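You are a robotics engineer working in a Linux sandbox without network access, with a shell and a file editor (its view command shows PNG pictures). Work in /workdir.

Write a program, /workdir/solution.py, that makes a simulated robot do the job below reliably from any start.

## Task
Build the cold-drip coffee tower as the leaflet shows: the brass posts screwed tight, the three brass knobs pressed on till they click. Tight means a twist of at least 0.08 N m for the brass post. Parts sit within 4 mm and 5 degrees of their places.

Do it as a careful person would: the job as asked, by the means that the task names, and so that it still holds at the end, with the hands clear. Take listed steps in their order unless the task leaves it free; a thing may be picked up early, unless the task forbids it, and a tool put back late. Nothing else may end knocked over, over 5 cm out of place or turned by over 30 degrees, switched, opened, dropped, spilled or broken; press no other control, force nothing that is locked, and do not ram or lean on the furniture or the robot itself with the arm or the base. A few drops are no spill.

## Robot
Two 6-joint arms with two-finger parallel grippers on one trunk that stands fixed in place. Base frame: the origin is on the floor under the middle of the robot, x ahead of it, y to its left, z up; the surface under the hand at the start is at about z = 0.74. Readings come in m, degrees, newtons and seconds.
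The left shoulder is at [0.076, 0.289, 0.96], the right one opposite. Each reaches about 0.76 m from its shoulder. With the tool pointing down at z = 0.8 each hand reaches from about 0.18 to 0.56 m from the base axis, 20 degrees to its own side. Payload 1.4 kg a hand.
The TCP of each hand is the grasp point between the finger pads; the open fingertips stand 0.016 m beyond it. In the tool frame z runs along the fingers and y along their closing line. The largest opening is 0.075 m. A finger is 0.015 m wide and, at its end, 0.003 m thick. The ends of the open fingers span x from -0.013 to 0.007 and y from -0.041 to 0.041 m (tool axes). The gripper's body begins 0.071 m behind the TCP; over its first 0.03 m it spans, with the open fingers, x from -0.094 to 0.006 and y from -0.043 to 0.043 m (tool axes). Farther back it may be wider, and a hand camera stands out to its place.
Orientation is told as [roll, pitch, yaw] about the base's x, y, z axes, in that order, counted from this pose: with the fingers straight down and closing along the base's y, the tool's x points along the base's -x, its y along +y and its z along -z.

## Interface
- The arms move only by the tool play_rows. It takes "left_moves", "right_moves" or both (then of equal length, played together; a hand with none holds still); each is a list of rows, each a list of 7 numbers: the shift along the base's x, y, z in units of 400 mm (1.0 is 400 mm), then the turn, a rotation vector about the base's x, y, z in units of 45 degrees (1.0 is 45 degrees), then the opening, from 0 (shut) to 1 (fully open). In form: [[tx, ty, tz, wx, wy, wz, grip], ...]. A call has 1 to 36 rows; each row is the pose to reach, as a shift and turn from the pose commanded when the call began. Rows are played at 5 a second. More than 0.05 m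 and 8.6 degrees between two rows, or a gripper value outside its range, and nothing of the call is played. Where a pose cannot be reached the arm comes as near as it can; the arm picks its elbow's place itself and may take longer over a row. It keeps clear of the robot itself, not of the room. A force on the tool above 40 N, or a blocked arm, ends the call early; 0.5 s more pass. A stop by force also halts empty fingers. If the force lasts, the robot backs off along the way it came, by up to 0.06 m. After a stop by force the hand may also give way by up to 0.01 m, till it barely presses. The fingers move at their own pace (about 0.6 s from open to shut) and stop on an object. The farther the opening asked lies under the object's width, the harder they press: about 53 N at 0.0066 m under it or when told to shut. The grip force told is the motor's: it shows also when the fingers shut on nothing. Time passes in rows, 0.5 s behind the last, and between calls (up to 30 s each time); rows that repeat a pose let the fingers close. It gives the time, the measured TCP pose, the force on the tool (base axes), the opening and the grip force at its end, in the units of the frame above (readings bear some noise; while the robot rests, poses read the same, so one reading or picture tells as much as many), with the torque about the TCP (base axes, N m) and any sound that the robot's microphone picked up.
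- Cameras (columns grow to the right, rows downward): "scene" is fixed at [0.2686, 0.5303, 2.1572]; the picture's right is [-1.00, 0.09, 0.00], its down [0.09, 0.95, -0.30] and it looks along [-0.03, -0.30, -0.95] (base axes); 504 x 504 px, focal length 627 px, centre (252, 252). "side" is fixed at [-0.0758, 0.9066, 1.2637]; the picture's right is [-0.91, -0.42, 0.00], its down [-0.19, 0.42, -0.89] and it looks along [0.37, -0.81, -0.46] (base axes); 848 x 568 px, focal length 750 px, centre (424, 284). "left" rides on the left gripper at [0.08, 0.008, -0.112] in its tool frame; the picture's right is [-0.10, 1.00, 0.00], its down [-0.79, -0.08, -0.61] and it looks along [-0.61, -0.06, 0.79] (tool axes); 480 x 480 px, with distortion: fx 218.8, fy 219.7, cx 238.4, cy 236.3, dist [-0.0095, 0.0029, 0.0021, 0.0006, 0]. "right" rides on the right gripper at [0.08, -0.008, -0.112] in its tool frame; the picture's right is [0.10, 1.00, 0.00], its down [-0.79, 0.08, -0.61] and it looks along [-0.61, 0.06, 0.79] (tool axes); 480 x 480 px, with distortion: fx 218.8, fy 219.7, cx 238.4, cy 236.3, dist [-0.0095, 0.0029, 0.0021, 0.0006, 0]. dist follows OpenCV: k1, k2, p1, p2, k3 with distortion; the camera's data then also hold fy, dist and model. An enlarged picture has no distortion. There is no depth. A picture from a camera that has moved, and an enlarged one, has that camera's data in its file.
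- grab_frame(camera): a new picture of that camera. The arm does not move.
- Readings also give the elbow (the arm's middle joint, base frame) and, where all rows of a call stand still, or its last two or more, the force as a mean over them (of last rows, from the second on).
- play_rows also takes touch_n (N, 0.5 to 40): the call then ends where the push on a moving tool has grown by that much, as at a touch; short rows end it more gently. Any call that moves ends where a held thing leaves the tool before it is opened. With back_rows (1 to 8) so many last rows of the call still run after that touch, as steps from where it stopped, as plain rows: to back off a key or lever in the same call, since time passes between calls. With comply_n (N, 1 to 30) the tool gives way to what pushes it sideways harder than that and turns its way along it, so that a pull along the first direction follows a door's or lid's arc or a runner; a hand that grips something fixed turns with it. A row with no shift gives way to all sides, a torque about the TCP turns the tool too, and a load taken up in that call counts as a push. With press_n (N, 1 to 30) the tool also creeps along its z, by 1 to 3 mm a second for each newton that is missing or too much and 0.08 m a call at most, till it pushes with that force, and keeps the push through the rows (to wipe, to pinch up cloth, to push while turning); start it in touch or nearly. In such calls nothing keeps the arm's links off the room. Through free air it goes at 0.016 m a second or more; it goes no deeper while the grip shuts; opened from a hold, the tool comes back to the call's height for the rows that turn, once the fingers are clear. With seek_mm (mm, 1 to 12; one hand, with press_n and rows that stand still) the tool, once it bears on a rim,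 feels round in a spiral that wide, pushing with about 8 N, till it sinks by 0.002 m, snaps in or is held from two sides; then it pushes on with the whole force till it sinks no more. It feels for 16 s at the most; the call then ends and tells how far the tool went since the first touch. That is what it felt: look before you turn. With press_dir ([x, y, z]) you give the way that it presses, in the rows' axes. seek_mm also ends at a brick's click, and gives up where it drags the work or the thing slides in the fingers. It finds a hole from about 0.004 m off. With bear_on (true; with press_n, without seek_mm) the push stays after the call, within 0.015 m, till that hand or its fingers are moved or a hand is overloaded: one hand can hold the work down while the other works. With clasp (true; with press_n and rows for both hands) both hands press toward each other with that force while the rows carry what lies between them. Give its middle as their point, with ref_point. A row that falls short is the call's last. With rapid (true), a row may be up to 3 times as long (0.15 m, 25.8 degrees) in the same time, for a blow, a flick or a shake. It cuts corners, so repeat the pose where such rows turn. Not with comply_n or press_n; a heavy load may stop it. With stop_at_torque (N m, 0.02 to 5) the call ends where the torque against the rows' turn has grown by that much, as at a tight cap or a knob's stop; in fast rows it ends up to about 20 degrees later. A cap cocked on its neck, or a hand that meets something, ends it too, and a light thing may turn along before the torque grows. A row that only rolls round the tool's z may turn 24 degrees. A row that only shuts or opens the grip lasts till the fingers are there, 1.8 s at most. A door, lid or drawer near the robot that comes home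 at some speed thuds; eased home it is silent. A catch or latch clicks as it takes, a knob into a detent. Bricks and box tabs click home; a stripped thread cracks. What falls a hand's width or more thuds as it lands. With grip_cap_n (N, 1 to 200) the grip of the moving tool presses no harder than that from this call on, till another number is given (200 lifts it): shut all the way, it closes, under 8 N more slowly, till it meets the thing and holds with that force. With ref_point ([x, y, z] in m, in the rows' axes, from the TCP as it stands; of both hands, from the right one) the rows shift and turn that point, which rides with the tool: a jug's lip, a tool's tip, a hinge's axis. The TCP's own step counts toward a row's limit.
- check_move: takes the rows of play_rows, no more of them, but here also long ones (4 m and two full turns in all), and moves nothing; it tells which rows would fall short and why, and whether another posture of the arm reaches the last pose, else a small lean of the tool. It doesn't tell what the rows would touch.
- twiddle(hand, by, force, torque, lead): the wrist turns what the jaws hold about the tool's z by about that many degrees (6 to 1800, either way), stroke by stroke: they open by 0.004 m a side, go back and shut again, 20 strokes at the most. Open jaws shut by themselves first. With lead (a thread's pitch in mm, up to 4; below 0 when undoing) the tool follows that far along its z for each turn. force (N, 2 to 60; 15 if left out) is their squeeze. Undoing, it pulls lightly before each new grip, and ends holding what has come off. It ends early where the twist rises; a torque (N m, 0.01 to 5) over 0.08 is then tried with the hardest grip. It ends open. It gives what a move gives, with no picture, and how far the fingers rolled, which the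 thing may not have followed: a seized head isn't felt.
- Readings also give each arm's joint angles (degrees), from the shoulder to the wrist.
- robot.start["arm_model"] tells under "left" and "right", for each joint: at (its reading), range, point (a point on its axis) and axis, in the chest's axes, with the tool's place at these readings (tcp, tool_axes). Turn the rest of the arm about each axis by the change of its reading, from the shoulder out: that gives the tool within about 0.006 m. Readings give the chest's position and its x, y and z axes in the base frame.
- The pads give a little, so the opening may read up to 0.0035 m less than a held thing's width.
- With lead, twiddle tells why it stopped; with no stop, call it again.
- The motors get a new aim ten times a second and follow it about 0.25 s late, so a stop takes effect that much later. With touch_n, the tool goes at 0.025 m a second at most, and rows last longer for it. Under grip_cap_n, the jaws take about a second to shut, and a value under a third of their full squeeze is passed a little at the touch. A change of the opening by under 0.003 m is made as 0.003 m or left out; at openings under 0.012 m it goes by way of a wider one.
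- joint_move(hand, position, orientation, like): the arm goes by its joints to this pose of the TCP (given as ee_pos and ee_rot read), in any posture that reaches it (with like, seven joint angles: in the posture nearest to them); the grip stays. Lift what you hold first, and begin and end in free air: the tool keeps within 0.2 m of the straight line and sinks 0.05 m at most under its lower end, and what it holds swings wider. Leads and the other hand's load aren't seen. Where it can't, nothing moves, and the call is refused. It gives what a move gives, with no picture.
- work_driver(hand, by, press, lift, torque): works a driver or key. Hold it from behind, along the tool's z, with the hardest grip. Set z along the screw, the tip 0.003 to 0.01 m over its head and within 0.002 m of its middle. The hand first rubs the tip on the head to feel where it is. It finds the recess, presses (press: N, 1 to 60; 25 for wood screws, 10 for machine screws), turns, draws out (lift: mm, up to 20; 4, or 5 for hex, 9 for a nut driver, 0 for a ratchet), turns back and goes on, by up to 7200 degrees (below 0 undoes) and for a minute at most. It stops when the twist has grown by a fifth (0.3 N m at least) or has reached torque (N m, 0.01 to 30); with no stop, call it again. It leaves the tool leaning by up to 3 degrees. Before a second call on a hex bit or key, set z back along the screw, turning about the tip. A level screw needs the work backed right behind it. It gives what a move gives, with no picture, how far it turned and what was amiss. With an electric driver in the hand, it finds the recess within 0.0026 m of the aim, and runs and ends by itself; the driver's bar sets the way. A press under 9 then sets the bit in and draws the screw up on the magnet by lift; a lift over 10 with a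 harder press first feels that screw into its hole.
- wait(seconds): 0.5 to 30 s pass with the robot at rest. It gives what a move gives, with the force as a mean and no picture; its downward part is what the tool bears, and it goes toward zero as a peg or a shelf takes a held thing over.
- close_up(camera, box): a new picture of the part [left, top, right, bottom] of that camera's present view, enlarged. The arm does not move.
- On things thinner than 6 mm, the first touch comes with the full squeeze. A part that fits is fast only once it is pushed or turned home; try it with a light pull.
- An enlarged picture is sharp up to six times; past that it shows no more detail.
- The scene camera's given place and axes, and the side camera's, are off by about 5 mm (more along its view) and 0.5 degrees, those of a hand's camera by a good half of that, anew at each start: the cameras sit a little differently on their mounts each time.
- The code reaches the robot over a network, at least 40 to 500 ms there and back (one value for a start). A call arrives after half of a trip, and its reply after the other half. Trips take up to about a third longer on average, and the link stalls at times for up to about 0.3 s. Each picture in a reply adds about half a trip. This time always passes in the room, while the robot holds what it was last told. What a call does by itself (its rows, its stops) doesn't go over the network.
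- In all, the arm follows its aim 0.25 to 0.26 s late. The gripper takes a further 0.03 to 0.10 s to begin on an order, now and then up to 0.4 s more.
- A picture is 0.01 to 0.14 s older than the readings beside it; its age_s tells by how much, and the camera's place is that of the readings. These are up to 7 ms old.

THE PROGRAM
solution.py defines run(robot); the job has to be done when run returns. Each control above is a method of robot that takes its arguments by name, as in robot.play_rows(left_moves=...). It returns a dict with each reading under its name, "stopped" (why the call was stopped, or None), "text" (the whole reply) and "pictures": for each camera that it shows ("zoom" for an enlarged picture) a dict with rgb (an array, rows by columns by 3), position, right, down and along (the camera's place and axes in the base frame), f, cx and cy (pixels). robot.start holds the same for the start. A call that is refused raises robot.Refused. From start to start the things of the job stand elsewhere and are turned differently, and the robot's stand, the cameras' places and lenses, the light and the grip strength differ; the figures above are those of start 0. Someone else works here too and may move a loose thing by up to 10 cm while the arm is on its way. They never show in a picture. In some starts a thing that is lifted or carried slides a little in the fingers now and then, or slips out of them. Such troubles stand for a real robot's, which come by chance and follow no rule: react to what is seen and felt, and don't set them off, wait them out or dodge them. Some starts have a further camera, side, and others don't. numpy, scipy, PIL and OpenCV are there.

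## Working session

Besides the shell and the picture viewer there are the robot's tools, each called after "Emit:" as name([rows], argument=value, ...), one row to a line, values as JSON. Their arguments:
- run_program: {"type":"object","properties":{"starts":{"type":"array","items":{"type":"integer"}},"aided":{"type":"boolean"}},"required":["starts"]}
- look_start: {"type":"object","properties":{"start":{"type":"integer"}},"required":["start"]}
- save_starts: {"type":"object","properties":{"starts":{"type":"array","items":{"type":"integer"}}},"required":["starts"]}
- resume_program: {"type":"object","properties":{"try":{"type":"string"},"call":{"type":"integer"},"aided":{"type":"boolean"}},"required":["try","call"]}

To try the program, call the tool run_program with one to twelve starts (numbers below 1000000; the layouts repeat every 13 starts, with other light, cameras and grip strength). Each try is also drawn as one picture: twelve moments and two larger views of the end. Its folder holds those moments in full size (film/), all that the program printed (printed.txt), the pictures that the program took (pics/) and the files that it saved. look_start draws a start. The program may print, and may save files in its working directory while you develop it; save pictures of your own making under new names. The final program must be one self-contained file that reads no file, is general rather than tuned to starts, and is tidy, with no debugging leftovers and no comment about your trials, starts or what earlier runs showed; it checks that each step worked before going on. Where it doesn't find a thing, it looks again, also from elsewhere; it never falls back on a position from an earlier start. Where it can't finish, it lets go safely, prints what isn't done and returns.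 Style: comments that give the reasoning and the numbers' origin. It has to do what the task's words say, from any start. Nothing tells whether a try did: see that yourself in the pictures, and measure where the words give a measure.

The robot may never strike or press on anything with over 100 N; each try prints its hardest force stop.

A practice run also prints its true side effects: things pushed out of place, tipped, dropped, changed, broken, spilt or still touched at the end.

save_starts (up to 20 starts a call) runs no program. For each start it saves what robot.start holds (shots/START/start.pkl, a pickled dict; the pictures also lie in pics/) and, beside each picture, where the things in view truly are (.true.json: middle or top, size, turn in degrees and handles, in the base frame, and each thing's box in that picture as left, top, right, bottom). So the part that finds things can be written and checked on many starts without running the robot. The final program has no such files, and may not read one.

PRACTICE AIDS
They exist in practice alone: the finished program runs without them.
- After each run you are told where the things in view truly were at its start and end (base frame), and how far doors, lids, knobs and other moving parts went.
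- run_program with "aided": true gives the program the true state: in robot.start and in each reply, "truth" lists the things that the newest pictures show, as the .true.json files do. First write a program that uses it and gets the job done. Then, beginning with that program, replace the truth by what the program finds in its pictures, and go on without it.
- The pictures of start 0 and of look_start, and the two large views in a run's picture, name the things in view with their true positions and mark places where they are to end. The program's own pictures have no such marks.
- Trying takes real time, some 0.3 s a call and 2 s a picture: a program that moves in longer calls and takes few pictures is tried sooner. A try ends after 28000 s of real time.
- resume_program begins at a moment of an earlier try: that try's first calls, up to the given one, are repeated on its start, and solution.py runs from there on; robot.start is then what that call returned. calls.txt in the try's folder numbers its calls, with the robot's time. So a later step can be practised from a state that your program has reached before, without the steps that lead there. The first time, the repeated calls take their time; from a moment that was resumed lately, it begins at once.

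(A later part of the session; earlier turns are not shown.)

```bash
cd /workdir; cat src/e_room.py src/c_vision.py
```

```text
# ---------------------------------------------------------------- free space

CELL, ORIGIN, CELLS = 2 * MM, np.array([-0.2, -0.8]), (560, 800)  # the map's grid
MARGINS = MM * np.array([0, 2, 4, 7, 10, 15, 22, 30])
PLATFORM = np.array([0.16, 0.435, 0.862])  # front, side and top of the robot's own, measured in pictures


def box(x, y, z, counts):
    """Points that fill a box given in mm."""
    return MM * np.stack(np.meshgrid(*map(np.linspace, *zip(x, y, z), counts)), -1).reshape(-1, 3)


def finger_points(opening):
    z = np.linspace(FINGER[0, 0] + 2.5 * MM, FINGER[-1, 0], 12)
    far, thick = (np.interp(-z, -FINGER[:, 0], FINGER[:, k]) for k in (1, 2))
    return np.vstack([np.c_[6.2 * MM + share * (far - 6.2 * MM), side * (opening / 2 + layer * thick), z]
                      for side in (-1, 1) for share in np.linspace(0, 1, 5) for layer in (0, 1 - 0.5 * share)])


# The rest of the hand in tool axes, from the robot's data and from pictures:
# its body, the wrist behind it, and the camera with its stalk.
HAND = np.vstack([box((-94, 8), (-45, 45), (-70, -100), (10, 9, 2)), box((-74, -14), (-30, 30), (-120, -200), (2, 4, 4)),
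                  apply(pose((0.088, 0, -0.122), rot((0, -0.65, 0))), box((-14, 14), (-24, 24), (-14, 14), (3, 5, 3))),
                  box((0, 60), (-8, 8), (-120, -120), (6, 2, 1))])
BALL = np.vstack([-UP, circle(1, 0, 8)[0], circle(0.7, -0.7, 6)[0]])  # lower half of a unit ball


def cell(points):
    index = np.rint((points[..., :2] - ORIGIN) / CELL).astype(int)
    return tuple(np.clip(index[..., k], 0, CELLS[k] - 1) for k in (0, 1))


def cell_points(stride=1):
    """The cells' middles on the table."""
    xy = ORIGIN + CELL * np.moveaxis(np.mgrid[:CELLS[0]:stride, :CELLS[1]:stride], 0, -1)
    return np.dstack([xy, np.full(xy.shape[:2], TABLE)])


def disc(radius):
    return cv2.getStructuringElement(cv2.MORPH_ELLIPSE, (2 * round(radius / CELL) + 1,) * 2)


def stand_heights(cameras, places):
    """Heights of the leaflet stands: wide colourless areas behind the parts' places
    where no picture shows wood.  None rises faster than 4 in 1 or above 0.29 m."""
    grid = cell_points(2)
    wood, pale = np.zeros((2, *grid.shape[:2]), bool)
    for sights in cameras:
        table = table_tint([view for view, _ in sights])
        for view, _ in sights:
            points = apply(inv(view.pose), grid)
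            u = view.pixels(points)
            tint, seen = tints(view.colours(u), table), view.contains(u) & (grid[..., 0] > 0.3)
            seen[seen] = view.uncovered(points[seen])
            wood |= seen & (likeness(tint, BARE) > 0.3)
            pale |= seen & (tint[..., 1] < -0.06) & (tint[..., 2] < -0.1)
    for x, y, _ in places:
        pale &= (grid[..., 0] > x) | (abs(grid[..., 1] - y) > 0.12)
    mask = cv2.medianBlur(cv2.resize(np.uint8(pale & ~wood), CELLS[::-1], interpolation=cv2.INTER_NEAREST), 7)
    _, labels, sizes, _ = cv2.connectedComponentsWithStats(mask)
    mask &= sizes[labels, cv2.CC_STAT_WIDTH] > 0.16 / CELL  # wider than any part
    mask = np.maximum.accumulate(mask, axis=0)  # what lies behind them is avoided, too
    mask = cv2.morphologyEx(mask, cv2.MORPH_OPEN, disc(0.04))
    # The leaflet's drawings of wooden parts leave notches up to 0.22 m wide.
    mask = cv2.dilate(cv2.morphologyEx(mask, cv2.MORPH_CLOSE, np.ones((1, 131))), disc(4 * MM))
    return TABLE + np.minimum(4 * CELL * cv2.distanceTransform(mask, cv2.DIST_L2, 3), 0.29)


class Room:
    """How high things stand at each spot, and how far an arm keeps from them."""

    def __init__(self, ground, things):
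        self.heights = heights = ground.astype(np.float32)
        grid = cell_points()
        for kind, T in things:
            reach = kind.radius + kind.height * np.sin(lean_of(T)) + CELL
            window = tuple(slice(a, b + 1) for a, b in zip(cell(T[:3, 3] - reach), cell(T[:3, 3] + reach)))
            for planes in kind.bulk.solids:
                planes = planes @ inv(T)
                rise = np.where(abs(planes[:, 2]) < 1e-6, 1e-6, planes[:, 2])
                z = (CELL / 4 - grid[window][..., :2] @ planes[:, :2].T - planes[:, 3]) / rise
                top, bottom = z[..., rise > 0].min(-1), z[..., rise < 0].max(-1)
                heights[window] = np.maximum(heights[window], np.where(top > bottom, top, 0))
        self.grown = np.stack([cv2.dilate(heights, disc(margin)) for margin in MARGINS])

    def gap(self, points, support=0.0):
        """The widest margin that all points keep from what is higher than `support`;
        below 0 if one is inside something."""
        heights = self.grown[(slice(None), *cell(points))]
        above = np.where(heights > support + 2 * MM, points[..., 2] - heights, 1).min(-1)
        count = (np.moveaxis(above, 0, -1) > MARGINS).sum(-1)
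        return np.where(count, MARGINS[count - 1], np.minimum(above[0], -MM))

    def clearance(self, arm, q, opening, support=0.0, load=np.zeros((0, 3))):
        """The gap for the arm at q; only the fingers may come close to `support`."""
        T, (_, axes, p) = arm.tool(q), arm.chain(q)
        motor = p[..., 4, :] + 0.02 * arm.axes[4].sum() * axes[..., 4, :]
        links = np.stack([motor, p[..., 3, :], (2 * p[..., 3, :] + p[..., 2, :]) / 3], -2)
        links = (links[..., None, :] + 0.05 * BALL).reshape(*q.shape[:-1], -1, 3)
        return np.minimum(self.gap(apply(T, finger_points(opening)), support),
                          self.gap(np.concatenate([apply(T, np.vstack([HAND, load])), links], -2)))

    def ease(self, arm, tools, rise, opening, support):
        """The cost of working at these tool poses and up to `rise` above them:
        about 1 for an awkward pose, infinite for an impossible one."""
        q, slack = arm.solve(tools)
        slack = np.minimum(slack, arm.solve(raised(tools, rise))[1])
        cost, fit = np.full(slack.shape, np.inf), slack > 1.5 * DEG
        for barred in arm.barred:
            fit &= abs(q - barred).max(-1) > 12 * DEG
        if fit.any():
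            q = q[fit]
            gap = self.clearance(arm, q, opening, support)
            # The robot refuses poses at which the hand, as read, is within 10 to 20 mm of its platform.
            read = apply(arm.chain(q)[0], np.vstack([finger_points(opening), HAND]))
            near = np.maximum(0.022 - norm(np.maximum(abs(read) - PLATFORM, 0), axis=-1).min(-1), 0)
            cost[fit] = (np.where(gap > 0, (6 * MM / (abs(gap) + MM)) ** 2, np.inf) + (near / (5 * MM)) ** 2
                         + np.exp(1 - slack[fit] / (7 * DEG)) + 0.15 * norm((q - NEUTRAL)[:, 4:], axis=1) ** 2)
        return cost

    def route(self, arm, goal, opening, load):
        """Joint angles to pass on the way to `goal`: the shortest way that keeps
        30 mm clear, over poses above and behind both ends; else the clearest."""
        def gap(a, b):
            count = 3 + int(abs(b - a).max() / (1.5 * DEG))
            return self.clearance(arm, np.linspace(a, b, count), opening, load=load).min()

        def exits(q):
            T = arm.tool(q)
            inward = -heading(arm.bearing(T[:3, 3]))
            shifts = [dz * UP + dr * inward for dz in (0.03, 0.06, 0.1, 0.15, 0.22) for dr in (0, 0.05, 0.11, 0.2)]
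            options, slack = arm.solve(pose(shifts) @ T)
            own = gap(q, q)
            options = [(o, gap(q, o)) for o in options[slack > 0]]
            # Leaving an end costs nothing as long as the way is no tighter than the end itself.
            return [(q, 1.0)] + [(o, 1.0 if g >= min(own, 15 * MM) else g) for o, g in options]

        ways = [(a, b, min(ga, gb)) for (a, ga), (b, gb) in product(exits(arm.q), exits(goal))]
        ways.sort(key=lambda way: norm(np.diff([arm.q, way[0], way[1], goal], axis=0), axis=1).sum())
        best, widest = None, -np.inf
        for a, b, ends in ways:
            if ends > widest and min(gap(a, a), gap(b, b)) > widest and (found := min(ends, gap(a, b))) > widest:
                best, widest = [a, b, goal], found
        return best, widest

# -------------------------------------------------------------------- vision

def hidden(points, eye, solids, margin):
    """Which points lie behind one of the solids, grown by `margin`."""
    covered = np.zeros(len(points), bool)
    for planes in solids:
        height = points @ planes[:, :3].T + planes[:, 3] - margin
        rate = (eye - points) @ planes[:, :3].T
        t = -height / np.where(abs(rate) < 1e-12, 1e-12, rate)
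        covered |= np.where(rate < 0, t, 0).max(1) < np.where(rate >= 0, t, 1).min(1)
    return covered


def sectors(normals):
    return np.rint(np.arctan2(normals[:, 1], normals[:, 0]) * 8 / np.pi).astype(int) % 8


class Fit:
    """A shape's pose in camera axes, the share of its edges (0 to 1) that the picture
    bears out, how firmly the picture fixes the pose, and the leeway that is left."""

    def __init__(self, T, leeway, score=0.0, information=np.zeros((6, 6))):
        self.T, self.score, self.information = T, score, information
        self.leeway = np.linalg.cholesky(inv(information + inv(leeway @ leeway.T)))


class View:
    """A picture, with the means to lay a shape's edges over it."""

    def __init__(self, picture):
        self.rgb = cv2.GaussianBlur(picture["rgb"], (0, 0), 0.8)
        self.size = np.array(self.rgb.shape[1::-1])
        self.focal = np.array([picture["f"], picture.get("fy", picture["f"])])
        self.centre = np.array([picture["cx"], picture["cy"]]) - 0.5  # to array indices
        self.distortion = picture.get("dist")
        axes = np.c_[picture["right"], picture["down"], picture["along"]]
        self.told = pose(picture["position"], Rotation.from_matrix(axes).as_matrix())
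        self.pose = self.told
        self.cover = []  # (shape, its pose in camera axes) of what stands in the way
        self.known_strengths = {}

    def pixels(self, points):
        u = points[..., :2] / np.maximum(points[..., 2:], 1e-3)
        if self.distortion is not None:
            k1, k2, p1, p2 = self.distortion[:4]
            x, y = u[..., 0], u[..., 1]
            r2 = np.minimum(x * x + y * y, 4)
            u = u * (1 + k1 * r2 + k2 * r2 * r2)[..., None] + np.stack(
                [2 * p1 * x * y + p2 * (r2 + 2 * x * x), p1 * (r2 + 2 * y * y) + 2 * p2 * x * y], -1)
        return u * self.focal + self.centre

    def contains(self, u):
        return ((u > 3) & (u < self.size - 4)).all(-1)

    def colours(self, u):
        u = u.astype(np.float32)
        return np.float32(cv2.remap(self.rgb, u[..., 0], u[..., 1], cv2.INTER_LINEAR, borderMode=cv2.BORDER_REPLICATE))

    def uncovered(self, points, cover=()):
        """Which points (camera axes) are in the picture and in plain sight."""
        free = self.contains(self.pixels(points)) & (points[:, 2] > 0.02)
        for shape, T in [*self.cover, *cover]:
            free &= ~hidden(apply(inv(T), points), inv(T)[:3, 3], shape.solids, 0.8 * MM)
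        return free

    def edges(self, shape, T, cover=()):
        """The visible edge points, their weights, pixels and image normals."""
        eye = inv(T)[:3, 3]
        points, tangents, weights = shape.edges(eye)
        keep = self.uncovered(apply(T, points), cover) & ~hidden(points, eye, shape.solids, -0.3 * MM)
        points, tangents = points[keep], tangents[keep]
        u = self.pixels(apply(T, points))
        along = unit(self.pixels(apply(T, points + 1e-4 * tangents)) - u)
        return points, weights[keep], u, along[:, ::-1] * (-1, 1)

    def nearest_edges(self, u, normals, span):
        """Per point, the strongest near colour step along its normal: (pixels off, strength)."""
        reach = int(min(2 * span.max(), 40)) + 3
        steps = np.arange(-reach, reach + 1)
        line = u[:, None] + steps[None, :, None] * normals[:, None]
        along = (normals[:, ::-1] * (1, -1))[:, None]
        colour = sum(self.colours(line + k * along) for k in (-2, 0, 2)) / 3
        change = colour[:, 2:] - colour[:, :-2]
        grey = change.mean(-1, keepdims=True)
        # Hue counts double: shadows change only the brightness.
        size = np.sqrt(grey[..., 0] ** 2 + 4 * ((change - grey) ** 2).mean(-1))
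        before, here, after = size[:, :-2], size[:, 1:-1], size[:, 2:]
        contrast = here / (colour[:, 2:-2].mean(-1) + 40)
        strength = np.where((here >= before) & (here > after), contrast / (contrast + 0.08), 0)
        place = steps[2:-2] + np.clip(0.5 * (before - after) / np.minimum(before - 2 * here + after, -1e-6),
                                      -0.5, 0.5)
        best = np.arange(len(u)), (strength * np.exp(-0.5 * (place / span[:, None]) ** 2)).argmax(1)
        return place[best], strength[best]

    def refine(self, shape, T, leeway, cover=(), spans=(3, 2, 1, 0.6, 0.4), prior=None):
        """Draw the shape onto the picture's edges, searching `spans` mm round by
        round.  The columns of `leeway` are its likely departures from `prior`."""
        prior = T if prior is None else prior
        # Blur and shading make things look a fraction of a pixel stouter or thinner.  This
        # swell is a seventh unknown; else a thin post would seem millimetres nearer or farther.
        doubt = 0.04 * MM + 0.25 * abs(T[2, 3]) / self.focal[0]
        stiffness, swell = block_diag(inv(leeway @ leeway.T), doubt ** -2), 0.0
        for span in spans:
            points, weights, u, normals = self.edges(shape, T, cover)
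            if len(points) < 12:
                return Fit(T, leeway)
            outward = unit(points * (1, 1, 0))

            def across(T, swell):
                """How far each edge point lies along its normal."""
                return ((self.pixels(apply(T, points + swell * outward)) - u) * normals).sum(1)
            scale = self.focal[0] * MM / apply(T, points)[:, 2]  # pixels per mm
            span = np.maximum(span * scale, 1.5)
            place, strength = self.nearest_edges(u, normals, span)
            slope = np.stack([across(T @ nudge(d[:6]), d[6]) for d in 1e-5 * np.eye(7)], 1) / 1e-5
            # An edge is good to 0.15 mm and 0.4 pixels; four neighbours count as one.
            trust = weights * strength ** 2 / (4 * ((0.15 * scale) ** 2 + 0.4 ** 2))
            for _ in range(4):
                error = place - across(T, swell)
                w = trust / (1 + (2 * error / span) ** 2) ** 2
                information = slope.T @ (slope * w[:, None])
                step = np.linalg.solve(information + stiffness,
                                       slope.T @ (w * error) - stiffness @ np.r_[offset(prior, T), swell])
                T, swell = T @ nudge(step[:6]), np.clip(swell + step[6], -0.4 * MM, 0.4 * MM)
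        shared = information[:6, 6]
        information = information[:6, :6] - np.outer(shared, shared) / (information + stiffness)[6, 6]
        support = strength * np.exp(-0.5 * (error / np.maximum(0.3 * scale, 1)) ** 2)
        return Fit(T, leeway, np.average(support, weights=weights), information)

    def strengths(self, stride):
        """Per sector of direction, how much of an edge (0 to 1) each pixel is."""
        if stride not in self.known_strengths:
            image = cv2.GaussianBlur(np.log(self.rgb + np.float32(30)), (0, 0), 0.6 * stride)
            image = 2 * image - image.mean(-1, keepdims=True)
            dx, dy = (cv2.Sobel(image, -1, *order) * stride / 8 for order in ((1, 0), (0, 1)))
            angles = np.arange(8, dtype=np.float32)[:, None, None] * np.float32(np.pi / 8)
            xx, xy, yy = ((a * b).mean(-1) for a, b in ((dx, dx), (dx, dy), (dy, dy)))
            size = np.sqrt(abs(xx * np.cos(angles) ** 2 + xy * np.sin(2 * angles) + yy * np.sin(angles) ** 2))
            across = np.maximum(size - np.roll(size, 4, axis=0), 0)
            self.known_strengths[stride] = across / (across + 0.03)
        return self.known_strengths[stride]

    def sweep(self, shape, T, reach, cover=(), count=1):
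        """Slide the shape's edges over the picture by up to `reach` m.  Gives,
        for the best matches, the turn of the camera that brings it there."""
        points, weights, u, normals = self.edges(shape, T, cover)
        if len(points) < 12:
            return []
        middle = apply(T, points).mean(0)
        scale = self.focal[0] / middle[2]
        stride = max(1, int(0.6 * MM * scale))
        reach = int(reach * scale / stride + 1) * stride
        sector = sectors(normals)
        votes = np.zeros((2 * reach // stride + 1,) * 2, np.float32)
        for k, strength in enumerate(self.strengths(stride)):
            strength = np.pad(strength, reach)
            for (x, y), w in zip(np.rint(u[sector == k]).astype(int), weights[sector == k]):
                votes += w * strength[y:y + 2 * reach + 1:stride, x:x + 2 * reach + 1:stride]
        turns = []
        for _ in range(count):
            y, x = np.unravel_index(votes.argmax(), votes.shape)
            cv2.circle(votes, (int(x), int(y)), max(2, int(2 * MM * scale / stride)), 0, -1)
            ray = middle / middle[2]
            moved = ray + np.r_[(np.array([x, y]) * stride - reach) / self.focal, 0]
            turns.append(pose(rotation=rot(np.cross(unit(ray), unit(moved)))))
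        return turns

    def find(self, shape, T, reach, leeway, cover=(), count=3):
        """The best fit within about `reach` m, across the line of sight, of T.  Where
        several look much alike, the one that strains the leeway least wins."""
        starts, points = [T], self.edges(shape, T, cover)[0]
        for turn in self.sweep(shape, T, reach, cover, count):
            # Of all ways to get there, take the likeliest under the leeway.
            middle = points.mean(0)
            u = self.pixels(apply(T, middle))
            slope = np.stack([self.pixels(apply(T @ nudge(d), middle)) - u for d in 1e-5 * leeway.T], 1)
            step = np.linalg.pinv(slope / 1e-5) @ (self.pixels(apply(turn @ T, middle)) - u)
            starts.append(T @ nudge(leeway @ step))
        fits = [self.refine(shape, start, leeway, cover, prior=T) for start in starts]
        return max(fits, key=lambda fit: fit.score - 0.008 * norm(inv(leeway) @ offset(T, fit.T)) ** 2)


def frame(view, points):
    """The square of the view round points in camera axes; enlarging is sharp up to six times."""
    u = np.clip(view.pixels(points), 0, view.size)
    half = np.clip(np.ptp(u, axis=0).max() / 2, view.size.min() / 12, view.size.min() / 2)
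    middle = np.clip((u.min(0) + u.max(0)) / 2, half, view.size - half)
    return np.r_[middle - half, middle + half].astype(int).tolist()
```

```bash
cd /workdir; cat src/c_vsurvey.py dev/hook.py dev/main.py mk.sh dev/lg.sh; ls dev
```

```text
# -------------------------------------------------------------------- search

PATCH, STEP = 0.16, 2 * MM  # the table is searched patch by patch, in such steps
PATCHES = np.array([(x, y, TABLE) for x in 0.22 + PATCH * np.arange(4) for y in PATCH * np.arange(-3.5, 4)])


def tints(rgb, reference=(0, 0, 0)):
    """Brightness, red over green and green over blue, as logarithms."""
    r, g, b = np.moveaxis(np.log(rgb + np.float32(10)), -1, 0)
    return np.stack([g, r - g, g - b], -1) - np.float32(reference)


def likeness(tint, colour):
    middle, spread = np.float32(colour)
    return np.exp(-0.5 * (((tint - middle) / spread) ** 2).sum(-1))


def table_tint(views):
    """The usual tint of wood in the middle of the table."""
    grid = np.mgrid[0.25:0.55:0.01, -0.35:0.35:0.01, TABLE:1].reshape(3, -1).T
    samples = []
    for view in views:
        points = apply(inv(view.pose), grid)
        samples.append(tints(view.colours(view.pixels(points)[None])[0])[view.uncovered(points)])
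    samples = np.vstack(samples)
    wood = samples[(samples[:, 1] > 0.05) & (samples[:, 2] > 0.08)]
    return np.median(wood, axis=0) if len(wood) else np.zeros(3)


def surroundings(kind, T):
    """Points of the table round a part."""
    x, y, _ = (T @ kind.centre)[:3, 3]
    return circle(kind.extent(T) + 15 * MM, TABLE if tumbled(T) else T[2, 3], 16)[0] + (x, y, 0)


def leeway_of(kind, reach, height=2 * MM, lean=0.25 * DEG, turn=3 * DEG, T=np.eye(4)):
    """How far a part may be from T, where it is expected; a turn counts only if it shows."""
    spreads = [reach, reach, height, lean, lean, turn if kind.period or abs(T[2, 2]) < 0.9 else 1e-4]
    return block_diag(T[:3, :3].T, T[:3, :3].T) * spreads


def hints(view, kind, T, match, bare):
    """Likely places (vote, pose) of a kind in the patch round T.  Each edge and
    colour probe maps the patch into the picture by a homography."""
    count = int(PATCH / STEP) + 5
    world = inv(view.pose)
    lens = np.r_[np.c_[np.diag(view.focal), view.centre], [UP]]
    corner = -STEP * (count // 2) * np.array([1, 1, 0])

    def seen(image, point):
        H = lens @ np.c_[STEP * world[:3, :2], apply(world, corner + point)]
        return cv2.warpPerspective(image, H, (count, count), flags=cv2.INTER_LINEAR | cv2.WARP_INVERSE_MAP)

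    colour, around = (np.mean([seen(image, p) for p in probes], axis=0)
                      for image, probes in ((match, apply(T, kind.probes)), (bare, surroundings(kind, T))))
    votes = colour * np.minimum(around / 0.3, 1)
    if votes.max() < 0.03:
        return []
    shape, eye = kind.shape, apply(inv(T), view.pose[:3, 3])
    points, tangents, weights = shape.edges(eye)
    # Of a plate only the round middle counts here: its turn is not known yet.
    keep = ~hidden(points, eye, shape.solids, -0.3 * MM) & (np.hypot(*points.T[:2]) < 36 * MM)
    keep = np.flatnonzero(keep)[::1 + keep.sum() // 70]
    u, ahead = (view.pixels(apply(world @ T, (points + step * tangents)[keep])) for step in (0, 1e-4))
    strengths = view.strengths(max(2, round(1.5 * MM * view.focal[0] / norm(view.pose[:3, 3] - T[:3, 3]))))
    edge = sum(w * seen(strengths[k], p) for p, w, k in
               zip(apply(T, points[keep]), weights[keep], sectors((ahead - u)[:, ::-1] * (-1, 1))))
    votes = (votes * edge / weights[keep].sum()).astype(np.float32)
    rows, columns = np.nonzero((votes == cv2.dilate(votes, np.ones((13, 13)))) & (votes > 0.03))
    return [(votes[r, c], pose(corner + STEP * np.array([c, r, 0])) @ T) for r, c in zip(rows, columns)]


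def examine(view, kind, T, table):
    """Fit a kind at a hint: (merit, true pose)."""
    turns = np.arange(0, kind.period + DEG, 6 * DEG)
    leeway = leeway_of(kind, 4 * MM, turn=5 * DEG, T=T)
    starts = [inv(view.pose) @ T @ upright(yaw=turn) for turn in turns]
    rough = max((view.refine(kind.shape, S, leeway, spans=(3,)) for S in starts), key=lambda fit: fit.score)
    fit = view.refine(kind.shape, rough.T, leeway)
    found = view.pose @ fit.T
    own, round_it = (tints(view.colours(view.pixels(apply(inv(view.pose), probes))[None])[0], table)
                     for probes in (apply(found, kind.probes), surroundings(kind, T)))
    usual = 0.25 if kind.colour is LEATHER else 0.55  # half of the carafe's collar is seen through glass
    colour, around = likeness(own, kind.colour).mean() / usual, likeness(round_it, BARE).mean() / 0.3
    rest = pose(rotation=T[:3, :3])
    return fit.score * min(colour, 1) * min(around, 1), levelled(found @ inv(rest), T[2, 3]) @ rest


def vacant(view, kind, T, taken):
    """Whether a part at T would be clear of those `taken` (kind, pose), on the table and in the picture."""
    share, gap = (0.6, 0) if tumbled(T) else (0.7, 0.012)  # a part that rolls comes to rest against another
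    if any(apart(T @ kind.centre, at @ other.centre) < share * (kind.radius + other.radius) + gap for other, at in taken):
        return False
    cover = [(other.bulk, inv(view.pose) @ at) for other, at in taken]
    return view.uncovered(apply(inv(view.pose) @ T, kind.look(T).probes), cover).mean() > 0.4


def choose(trials, wanted, taken, least):
    """The best trials that do not contradict each other, as (kind, pose)."""
    found = []
    for merit, T, kind, view in sorted(trials, key=lambda trial: -trial[0]):
        lacking = wanted[kind] - sum(other is kind for other, _ in found)
        if merit > least and lacking and vacant(view, kind, T, taken + found):
            found.append((kind, T))
    return found


def near(kind, A, B):
    """Whether two poses are much the same."""
    return apart(A @ kind.centre, B @ kind.centre) < 0.015 and A[:3, 2] @ B[:3, 2] > 0.9


def detect(sights, wanted, taken, stands, fallen=()):
    """Try the wanted kinds {kind: how many} in one camera's sights (enlarged picture, its
    patches), those `fallen` also in all other poses.  Gives trials: (merit, pose, kind, picture)."""
    table, trials = table_tint([view for view, _ in sights]), []
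    places = {(kind, down): [] for down in (False, True) for kind in wanted if kind in fallen or not down}
    for view, patches in sights:
        tint = tints(view.rgb, table)
        bare = likeness(tint, BARE)
        for (kind, down), found in places.items():
            look = kind.side if down else kind
            match = likeness(tint, look.colour)
            for patch, rest in product(patches, kind.tumbles(YAWS) if down else [pose((kind.floor - TABLE) * UP)]):
                found += [(vote, T, view) for vote, T in hints(view, look, pose(patch) @ rest, match, bare)
                          if stands[cell(apply(T, kind.hull))].max() < TABLE + 0.06]  # the leaflets show parts, too
        view.known_strengths.clear()  # they take much memory
    for (kind, down), found in places.items():
        sure, best = taken + choose(trials, wanted, taken, 0.58), []
        for _, T, view in sorted(found, key=lambda place: -place[0])[:600 if down else 80]:
            if len(best) == (16 if down else 2 + 3 * wanted[kind]):
                break
            if sum(near(kind, T, other) for other, _ in best) < 3 and vacant(view, kind, T, sure):
                best.append((T, view))
        trials += [(*examine(view, kind.look(T), T, table), kind, view) for T, view in best]
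    return trials


def weigh(cameras, wanted, taken, stands, fallen, vain):
    """All cameras' trials.  A place gains by what other cameras saw there, and loses by
    each `vain` visit to it.  The hands, which see more nearly, count more than the scene camera."""
    lists = [[(merit * (1 if view.cover else 0.8), T, kind, view)
              for merit, T, kind, view in detect(sights, wanted, taken, stands, fallen)] for sights in cameras if sights]

    def there(kind, T, entries):
        return [entry for entry in entries if entry[2] is kind and near(kind, entry[1], T)]
    return [((merit + 0.4 * sum(max([t[0] for t in there(kind, T, others)], default=0)
                                for others in lists if others is not own)) * 0.6 ** len(there(kind, T, vain)),
             T, kind, view) for own in lists for merit, T, kind, view in own]


# ---- development hooks (not part of the final program)
import pickle, time, os, functools, traceback, sys
np.set_printoptions(precision=2,suppress=True,linewidth=220,legacy='1.25')
U6=np.array([1e3]*3+[1/DEG]*3)
SHAPES={k:v.shape for k,v in KIT.items()}
_N=[0]; _R=[None]
def LOG(*a):
    r=_R[0]
    if r is None: return
    with open('log.txt','a') as f: print(f'[{r.n} {r.t:.0f}]',*a,file=f)
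def STATUS(arm,tag=''):
    r=arm.reply; LOG(tag,'F',np.array(r.get(arm.side+'_mean force',r[arm.side+'_wrist_force'])),'M',arm.moment,'w %.1f g %.0f'%(arm.width*1e3,r[arm.side+'_grip_force']))
def overlay(view,items,k=1):
    im=cv2.resize(view.rgb[:,:,::-1],None,fx=k,fy=k,interpolation=cv2.INTER_CUBIC) if k!=1 else view.rgb[:,:,::-1].copy()
    for (shape,T,cover),col in zip(items,[(0,255,0),(255,0,255),(255,255,0),(0,0,255)]*9):
        P,W,u,n=view.edges(shape,T,cover)
        for p in u: cv2.circle(im,tuple(np.rint(((p+.5)*k-.5)*4).astype(int).tolist()),2,col,-1,cv2.LINE_AA,2)
    return im
def SNAP(view,items,name):
    if _R[0] is None: return
    os.makedirs('dbg',exist_ok=True); n=_R[0].n
    im=overlay(view,items); cv2.putText(im,f'{n} {name}',(3,14),0,.45,(0,0,255),1)
    f=f'dbg/{n:04d}'
    while os.path.exists(f+'.jpg'): f+='b'
    cv2.imwrite(f+'.jpg',im)
    pickle.dump((view.pose,[(T,) for _,T,_ in items],name),open(f+'.pkl','wb'))
def DUMP(job,name,x): pickle.dump(x,open(name+'.pkl','wb'))
class Proxy:
    def __init__(s,robot,n=0): s.r=robot; s.n=n; s.start=robot.start; s.Refused=robot.Refused; s.t=robot.start['time']; _R[0]=s
    def __getattr__(s,k):
        f=getattr(s.r,k)
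        def g(**kw):
            s.n+=1; r=f(**kw); s.t=r.get('time',s.t)
            if r.get('stopped'): LOG('!! STOPPED',r['stopped'][:90])
            if r.get('heard'): LOG('!! HEARD',r['heard'])
            if 'out of reach' in r.get('text',''): LOG('!! SHORT',r['text'][r['text'].index('out of reach'):][44:150].split(chr(10))[0])
            if k in('play_rows','joint_move'):
                with open('rec.pkl','ab') as o: pickle.dump((s.n,k,kw,{a:b for a,b in r.items() if a not in('pictures','text')}),o)
            return r
        return g
_take=Arm.take
def _take2(self,reply):
    cmd=getattr(self,'_cmd',None); self._cmd=None; _take(self,reply)
    if _R[0] is not None and cmd is not None:
        with open('joints.pkl','ab') as o: pickle.dump((_R[0].n,self.side,cmd,self.q.copy(),self.play.copy()),o)
Arm.take=_take2
_send=Arm.send
def _send2(self,commands,*a,**k):
    self._cmd=np.array(commands)[-1]; return _send(self,commands,*a,**k)
Arm.send=_send2
def _enc(x):
    if isinstance(x,Kind): return ('KIND',x.name)
    if isinstance(x,Part): return ('PART',x.kind.name,x.T,{k:v for k,v in x.__dict__.items() if k not in('kind','T')})
    if isinstance(x,(list,tuple)): return type(x)(map(_enc,x))
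    return x
def _dec(x):
    if isinstance(x,tuple) and x and isinstance(x[0],str) and x[0]=='KIND': return KIT[x[1]]
    if isinstance(x,tuple) and x and isinstance(x[0],str) and x[0]=='PART':
        p=Part(KIT[x[1]],x[2]); p.__dict__.update(x[3]); return p
    if isinstance(x,(list,tuple)): return type(x)(map(_dec,x))
    return x
def CHECKPOINT(job,name):
    if _R[0] is None: return
    st={k:_enc(v) for k,v in job.__dict__.items() if k in('base','built','loose','rack','shift','area','surveys')}; st['fallen']=[k.name for k in job.fallen]; st['stands']=job.stands.astype(np.float16)
    arms=[{k:v for k,v in a.__dict__.items() if k not in('robot','reply','lens')} for a in job.arms]
    if not os.path.exists('first.pkl'): pickle.dump(job.robot.start,open('first.pkl','wb'))
    pickle.dump((job.robot.n,st,arms),open(f'ck{name}_{job.robot.n}.pkl','wb')); LOG('==== checkpoint',name)
def RESTORE(robot,path):
    n,st,arms=pickle.load(open(path,'rb')); first=pickle.load(open(os.path.dirname(path)+'/first.pkl','rb'))
    if robot is None:
        class p: pass
    else: p=Proxy(robot,n)
    p.start=first; job=Job(p)
    job.__dict__.update({k:_dec(v) for k,v in st.items()}); job.stands=job.stands.astype(float).round(3); job.fallen={KIT[k] for k in job.fallen}
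    for a,d in zip(job.arms,arms): a.__dict__.update(d)
    return job


def run(robot):
    ck=open('/workdir/dev/resume.txt').read().strip() if robot.start['time']>1 else None
    try:
        job=RESTORE(robot,ck) if ck else Job(Proxy(robot))
        try: (job.build if ck else job.work)()
        except Trouble as e: LOG(traceback.format_exc()); print('FAILED at',len(job.built),repr(e)[:200])
        else: print('DONE',job.robot.t,'setbacks',open('log.txt').read().count('SETBACK'))
        job.leave()
    except Exception as e:
        LOG(traceback.format_exc()); print('CRASH',repr(e)[:200])
#!/bin/bash
cd /workdir; cat src/[a-f]_*.py dev/hook.py ${1:-dev/main.py} > solution.py; python3 -c "import solution"
python3 dev/names.py
#!/bin/bash
# lg.sh run [from-pattern]
grep -v "times; it has\|KEY stop\|\] found\|\] travel" /workdir/runs/$1/log.txt | cut -c1-${W:-190}
an1.py
an10.py
an11.py
an12.py
an13.py
an14.py
an15.py
an16.py
an17.py
an18.py
an19.py
an2.py
an20.py
an21.py
an22.py
an23.py
an24.py
an3.py
an30.py
an31.py
an32.py
an33.py
an34.py
an35.py
an36.py
an37.py
an38.py
an39.py
an4.py
an40.py
an41.py
an42.py
an43.py
an44.py
an45.py
an46.py
an47.py
an48.py
an49.py
an5.py
an50.py
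an51.py
an52.py
an53.py
an6.py
an60.py
an61.py
an62.py
an63.py
an7.py
an8.py
an9.py
ba.pkl
common.py
drops.py
ed.py
exp1.py
exp2.py
exp3.py
exp4.py
exp5.py
exp6.py
exp7.py
exp8.py
hook.py
jl.py
kin0.py
lg.sh
lib.py
m_41.py
m_chk.py
m_dip.py
m_drop.py
m_fric.py
m_rep.py
m_self.py
m_short.py
main.py
mont.py
names.py
plan_all.py
poses1.pkl
shapefit.py
stat.py
vis0.py
```

```bash
cd /workdir; ls runs | tail -20; ls runs/026_start67 | head -30; W=170 dev/lg.sh 026_start67 | grep -n "SETBACK\|TIGHTEN\|proof\|checkpoint\|INSPECT" | head -40; cat dev/jl.py dev/lib.py dev/plan_all.py dev/an44.py
```

```text
025_start54
025_start55
025_start56
025_start58
025_start59
025_start64
026_start65
026_start66
026_start67
026_start68
026_start69
026_start70
026_start71
026_start72
026_start73
026_start74
026_start75
026_start76
027_start67
028_start67
calls.txt
cams0.pkl
cams1.pkl
ck01_142.pkl
dbg
film
film.png
first.pkl
joints.pkl
log.txt
pics
printed.txt
rec.pkl
solution.py
3:[142 220] ==== checkpoint 01
16:[173 290] INSPECT brass post 0.73 [ 0.21  0.01  3.77 -0.06  0.25 -0.  ]
17:[173 290] TIGHTEN right 37.5 140.00000000000003
61:[268 442]   proof lag [ 0.    2.35 -2.24  2.14  0.1   1.32] F [-4.5 -5.2  0.3] M [-0.2   0.27  0.06] w 14.1 g 55
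65:[277 455]   proof lag [ 0.32 -0.76  1.1  -0.54  1.11  1.05] F [5.5 1.6 1.2] M [-0.06 -0.02  0.12] w 14.1 g 56
69:[286 467]   proof lag [ 0.44 -0.62  0.87 -0.7   1.17  1.67] F [ 2.4 -0.1  1.2] M [0.04 0.06 0.38] w 14.1 g 55
71:[291 472] INSPECT brass post 0.69 [ 0.85 -6.2  -1.09  0.05 -0.04 -0.  ]
72:[291 472] !! SETBACK Trouble('the brass post does not get fast')
74:[299 495] INSPECT brass post 0.62 [-2.   -1.18  2.15  2.05  0.61 -0.  ]
75:[299 495] TIGHTEN left 29.999999999999996 140.0
80:[315 522]   proof lag [-0.06  1.7  -0.95  1.54 -0.43 -1.5 ] F [-9.2  3.3  0.6] M [ 0.   -0.11  0.35] w 13.8 g 55
82:[320 526] INSPECT brass post 0.16 [ 1.5   0.66  3.86 -0.78  0.75 -0.  ]
83:[320 526] !! SETBACK Lost('the brass post is not seen in the tower')
87:[407 647] !! SETBACK Trouble('the fingers do not get round the brass post')
91:[422 671] !! SETBACK Trouble('the fingers do not get round the brass post')
95:[437 695] !! SETBACK Trouble('the fingers do not get round the brass post')
99:[452 720] !! SETBACK Trouble('the fingers do not get round the brass post')
103:[467 744] !! SETBACK Trouble('the fingers do not get round the brass post')
107:[482 769] !! SETBACK Trouble('the fingers do not get round the brass post')
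exec(open('/workdir/dev/lib.py').read())
def recs(run,name='joints'):
    out=[]
    with open(f'/workdir/runs/{run}/{name}.pkl','rb') as f:
        while True:
            try: out.append(pickle.load(f))
            except EOFError: return out
if __name__=='__main__' and len(sys.argv)>2:
    R={r[0]:r for r in recs(sys.argv[1],'rec')}; last=None
    for n,side,cmd,q,play in recs(sys.argv[1]):
        if int(sys.argv[2])<=n<=int(sys.argv[3]): print(n,'q',q/DEG,'dq',(q-last)/DEG if last is not None else '','lag',(cmd-q)/DEG,'F',R[n][3][side+'_wrist_force'])
        last=q
import glob as _g
for _f in sorted(_g.glob('/workdir/src/[a-z]_*.py'))+['/workdir/dev/hook.py']: exec(compile(open(_f).read(),_f,'exec'))
NAMES={'tower base':'base','glass carafe':'carafe','grounds cup':'cup','drip screen':'screen','blue water tank':'tank','tank lid':'lid','brass knob':'knob'}
def tpose(t):
    n=NAMES.get(t['name'],t['name']); T=upright((*t['centre'][:2],t['foot_top_z'][0]),(t['yaw']+90)*DEG)
    if n=='base' or 'shelf' in n: T=T@pose((-.015,0,0))
    return n,T
def mkview(rgb,focal,centre):
    return View(dict(rgb=rgb,f=focal[0],fy=focal[1],cx=centre[0]+.5,cy=centre[1]+.5,right=[1,0,0],down=[0,1,0],along=[0,0,1],position=[0,0,0]))
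def fit_dims(make,par,items,rounds=4,spans=(1.2,.8,.5),free=None):
    """items: [view,T,leeway,prior]; par in mm"""
    names=free or list(par)
    for rd in range(rounds):
        A=np.eye(len(names))/2.**2; g=np.zeros(len(names)); S=make(**par); qs=[]
        for it in items:
            v,T,lee,prior=it[:4]
            f=v.refine(S,T,lee,spans=spans,prior=prior); it[1]=T=f.T; qs.append(f.score)
            P,W,u,n=v.edges(S,T); eye=inv(T)[:3,3]; P0=S.edges(eye)[0]
            idx=np.linalg.norm(P[:,None]-P0[None],axis=2).argmin(1)
            sc=v.focal[0]*MM/apply(T,P)[:,2]; sp=np.maximum(spans[0]*sc,1.5); r,st=v.nearest_edges(u,n,sp)
            w=W*st**2/(4*((.15*sc)**2+.16))/(1+(2*r/sp)**2)**2
            Jp=np.stack([((v.pixels(apply(T@nudge(e*1e-5),P))-u)*n).sum(1)/1e-5 for e in np.eye(6)],1); cols=[]
            for k in names:
                P1=make(**dict(par,**{k:par[k]+1e-4})).edges(eye)[0]
                cols.append(((v.pixels(apply(T,P1[idx]))-u)*n).sum(1)/1e-4 if len(P1)==len(P0) else 0*r)
            Js=np.stack(cols,1); Pi=np.diag(1/np.array(lee)**2)
            Hi=np.linalg.inv(Jp.T@(Jp*w[:,None])+Pi); C=Js.T@(Jp*w[:,None])
            A+=Js.T@(Js*w[:,None])-C@Hi@C.T; g+=Js.T@(w*r)-C@Hi@(Jp.T@(w*r)-Pi@offset(prior,T))
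        for k,x in zip(names,np.linalg.solve(A,g)): par[k]+=float(x)
    print({k:round(par[k],2) for k in names},'q',round(np.mean(qs),3),'sd',np.sqrt(np.diag(np.linalg.inv(A))))
    return par
import json
def loadpic(p):
    d=json.load(open(p+'.json')); d['rgb']=cv2.imread(p+'.png')[:,:,::-1].copy(); return d
def truth(n):
    out={}
    for m in (n%13,n%13+13):
        for f in _g.glob(f'/workdir/shots/{m}/pics/*.true.json'):
            t=json.load(open(f)); t=t if isinstance(t,list) else t['things']
            for x in t:
                k,T=tpose(x)
                if k in SHAPES: out[(k,*np.round(T[:2,3],2))]=(k,T)
    res=[]
    for k,T in out.values():
        if not any(k==k2 and apart(T,T2)<.01 for k2,T2 in res): res.append((k,T))
    return res
def tiles(n):
    d=_g.glob(f'/workdir/runs/01[23]_start{n}')[0]
    return View(loadpic(d+'/pics/003_scene')),[View(loadpic(f[:-4])) for f in sorted(_g.glob(d+'/pics/0*_zoom.png'))[:8]]
def callpics(run):
    """call number -> picture dict"""
    import json
    calls=[int(l.split()[0]) for l in open(f'/workdir/runs/{run}/calls.txt') if 'close_up' in l]
    fs=sorted(_g.glob(f'/workdir/runs/{run}/pics/*_zoom.json'),key=lambda f:int(os.path.basename(f).split('_')[0]))
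    assert len(calls)==len(fs),(len(calls),len(fs))
    def load(n):
        f=fs[calls.index(n)]; d=json.load(open(f)); d['rgb']=cv2.imread(f[:-4]+'png')[:,:,::-1].copy(); return View(d)
    return load
exec(open('/workdir/dev/lib.py').read())
import sys
class R: pass
def mkjob(n):
    f=f'/tmp/job{n}.pkl'
    r=R(); r.start=pickle.load(open(f'shots/{n%13}/start.pkl','rb')); job=Job(r)
    if os.path.exists(f):
        job.__dict__.update({k:_dec(v) for k,v in pickle.load(open(f,'rb')).items()}); return job
    full,ts=tiles(26+n); S=[(v,PATCHES[v.uncovered(apply(inv(v.pose),PATCHES))]) for v in ts]
    job.scene_sights=lambda:S; job.survey(False,True); job.stands=stand_heights([S],[T[:3,3] for _,T in job.things()]); job.shift=(job.base[:3,3]-dict(truth(n))['base'][:3,3])
    for a in job.arms: a.errors[:3]=job.shift
    have={k:sum(p.kind is k for p in job.loose) for k in HANDLING}
    for name,T in truth(n):
        k=KIT[name]
        if k in have and have[k]<k.count and not any(apart(p.T,pose(job.shift)@T)<.02 for p in job.loose): job.loose.append(Part(k,levelled(pose(job.shift)@T,k.floor))); print('added',name)
    job.rack=[p.T[:3,3] for p in job.loose if p.kind.floor>TABLE]
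    job.area=ConvexHull([T[:2,3] for _,T in job.things()]).equations
    pickle.dump({k:_enc(job.__dict__[k]) for k in('base','loose','rack','shift','area','stands')},open(f,'wb'))
    return job
DUMP=lambda *a:0
def tilt_of(T): return np.arcsin(-T[2,0])/DEG
if __name__=='__main__':
  for n in map(int,sys.argv[1:]):
    job=mkjob(n); out=[]; t0=time.time()
    for a in job.arms: a.errors[:3]=job.shift
    cur=[]
    def pick(part,later=None):
        cur[:]=[part]; pl=job.plan(part,later); out.append(f'AHEAD {part.kind.name} {pl[0]:.1f}'); return pl[3]
    def set_down(poses): cur[0].T=poses[0]; out.append(f'-> {poses[0][:2,3]}')
    job.pick,job.set_down=pick,set_down
    job.clear_ahead(); t1=time.time()
    while kind:=job.due():
        at=job.places(kind)[0]
        ps=[(job.plan(p),p) for p in job.loose if p.kind is kind]
        if ps:
            pl,p=min(ps,key=lambda x:x[0][0]); job.loose.remove(p)
            (pl[0]>1) and out.append(f"{kind.name[:2]+kind.name[-2:]}:"+(f"{pl[1].side[0]}{tilt_of(pl[2]):.0f}/{pl[0]:.1f}{'' if pl[3] is None else 'STAGE'}" if pl[0]<np.inf else 'XXXX'))
        else: out.append('missing '+kind.name)
        job.built.append((kind,at))
    print(n,' '.join(out),'%.0fs+%.0fs'%(t1-t0,time.time()-t1),flush=True)
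exec(open('/workdir/dev/plan_all.py').read().split("if __name__")[0])
for run in sys.argv[1:]:
    job=RESTORE(None,_g.glob(f'runs/{run}/ck01_*')[0]); out=[]; cur=[]; t0=time.time()
    def pick(part,later=None):
        cur[:]=[part]; pl=job.plan(part,later); out.append(f'AHEAD {part.kind.name} {part.T[:2,3]} {pl[0]:.1f}'); return pl[3]
    def set_down(poses): cur[0].T=poses[0]; out.append(f'-> {poses[0][:2,3]}')
    job.pick,job.set_down=pick,set_down
    job.clear_ahead(); t1=time.time()
    while kind:=job.due():
        at=job.places(kind)[0]
        ps=[(job.plan(p),p) for p in job.loose if p.kind is kind]
        if ps:
            pl,p=min(ps,key=lambda x:x[0][0]); job.loose.remove(p)
            (pl[0]>1) and out.append(f"{kind.name[:2]+kind.name[-2:]}:"+(f"{pl[1].side[0]}{tilt_of(pl[2]):.0f}/{pl[0]:.1f}{'' if pl[3] is None else 'STAGE'}" if pl[0]<np.inf else 'XXXX'))
        else: out.append('missing '+kind.name)
        job.built.append((kind,at))
    print(run,' '.join(out),'%.0fs+%.0fs'%(t1-t0,time.time()-t1),flush=True)
```

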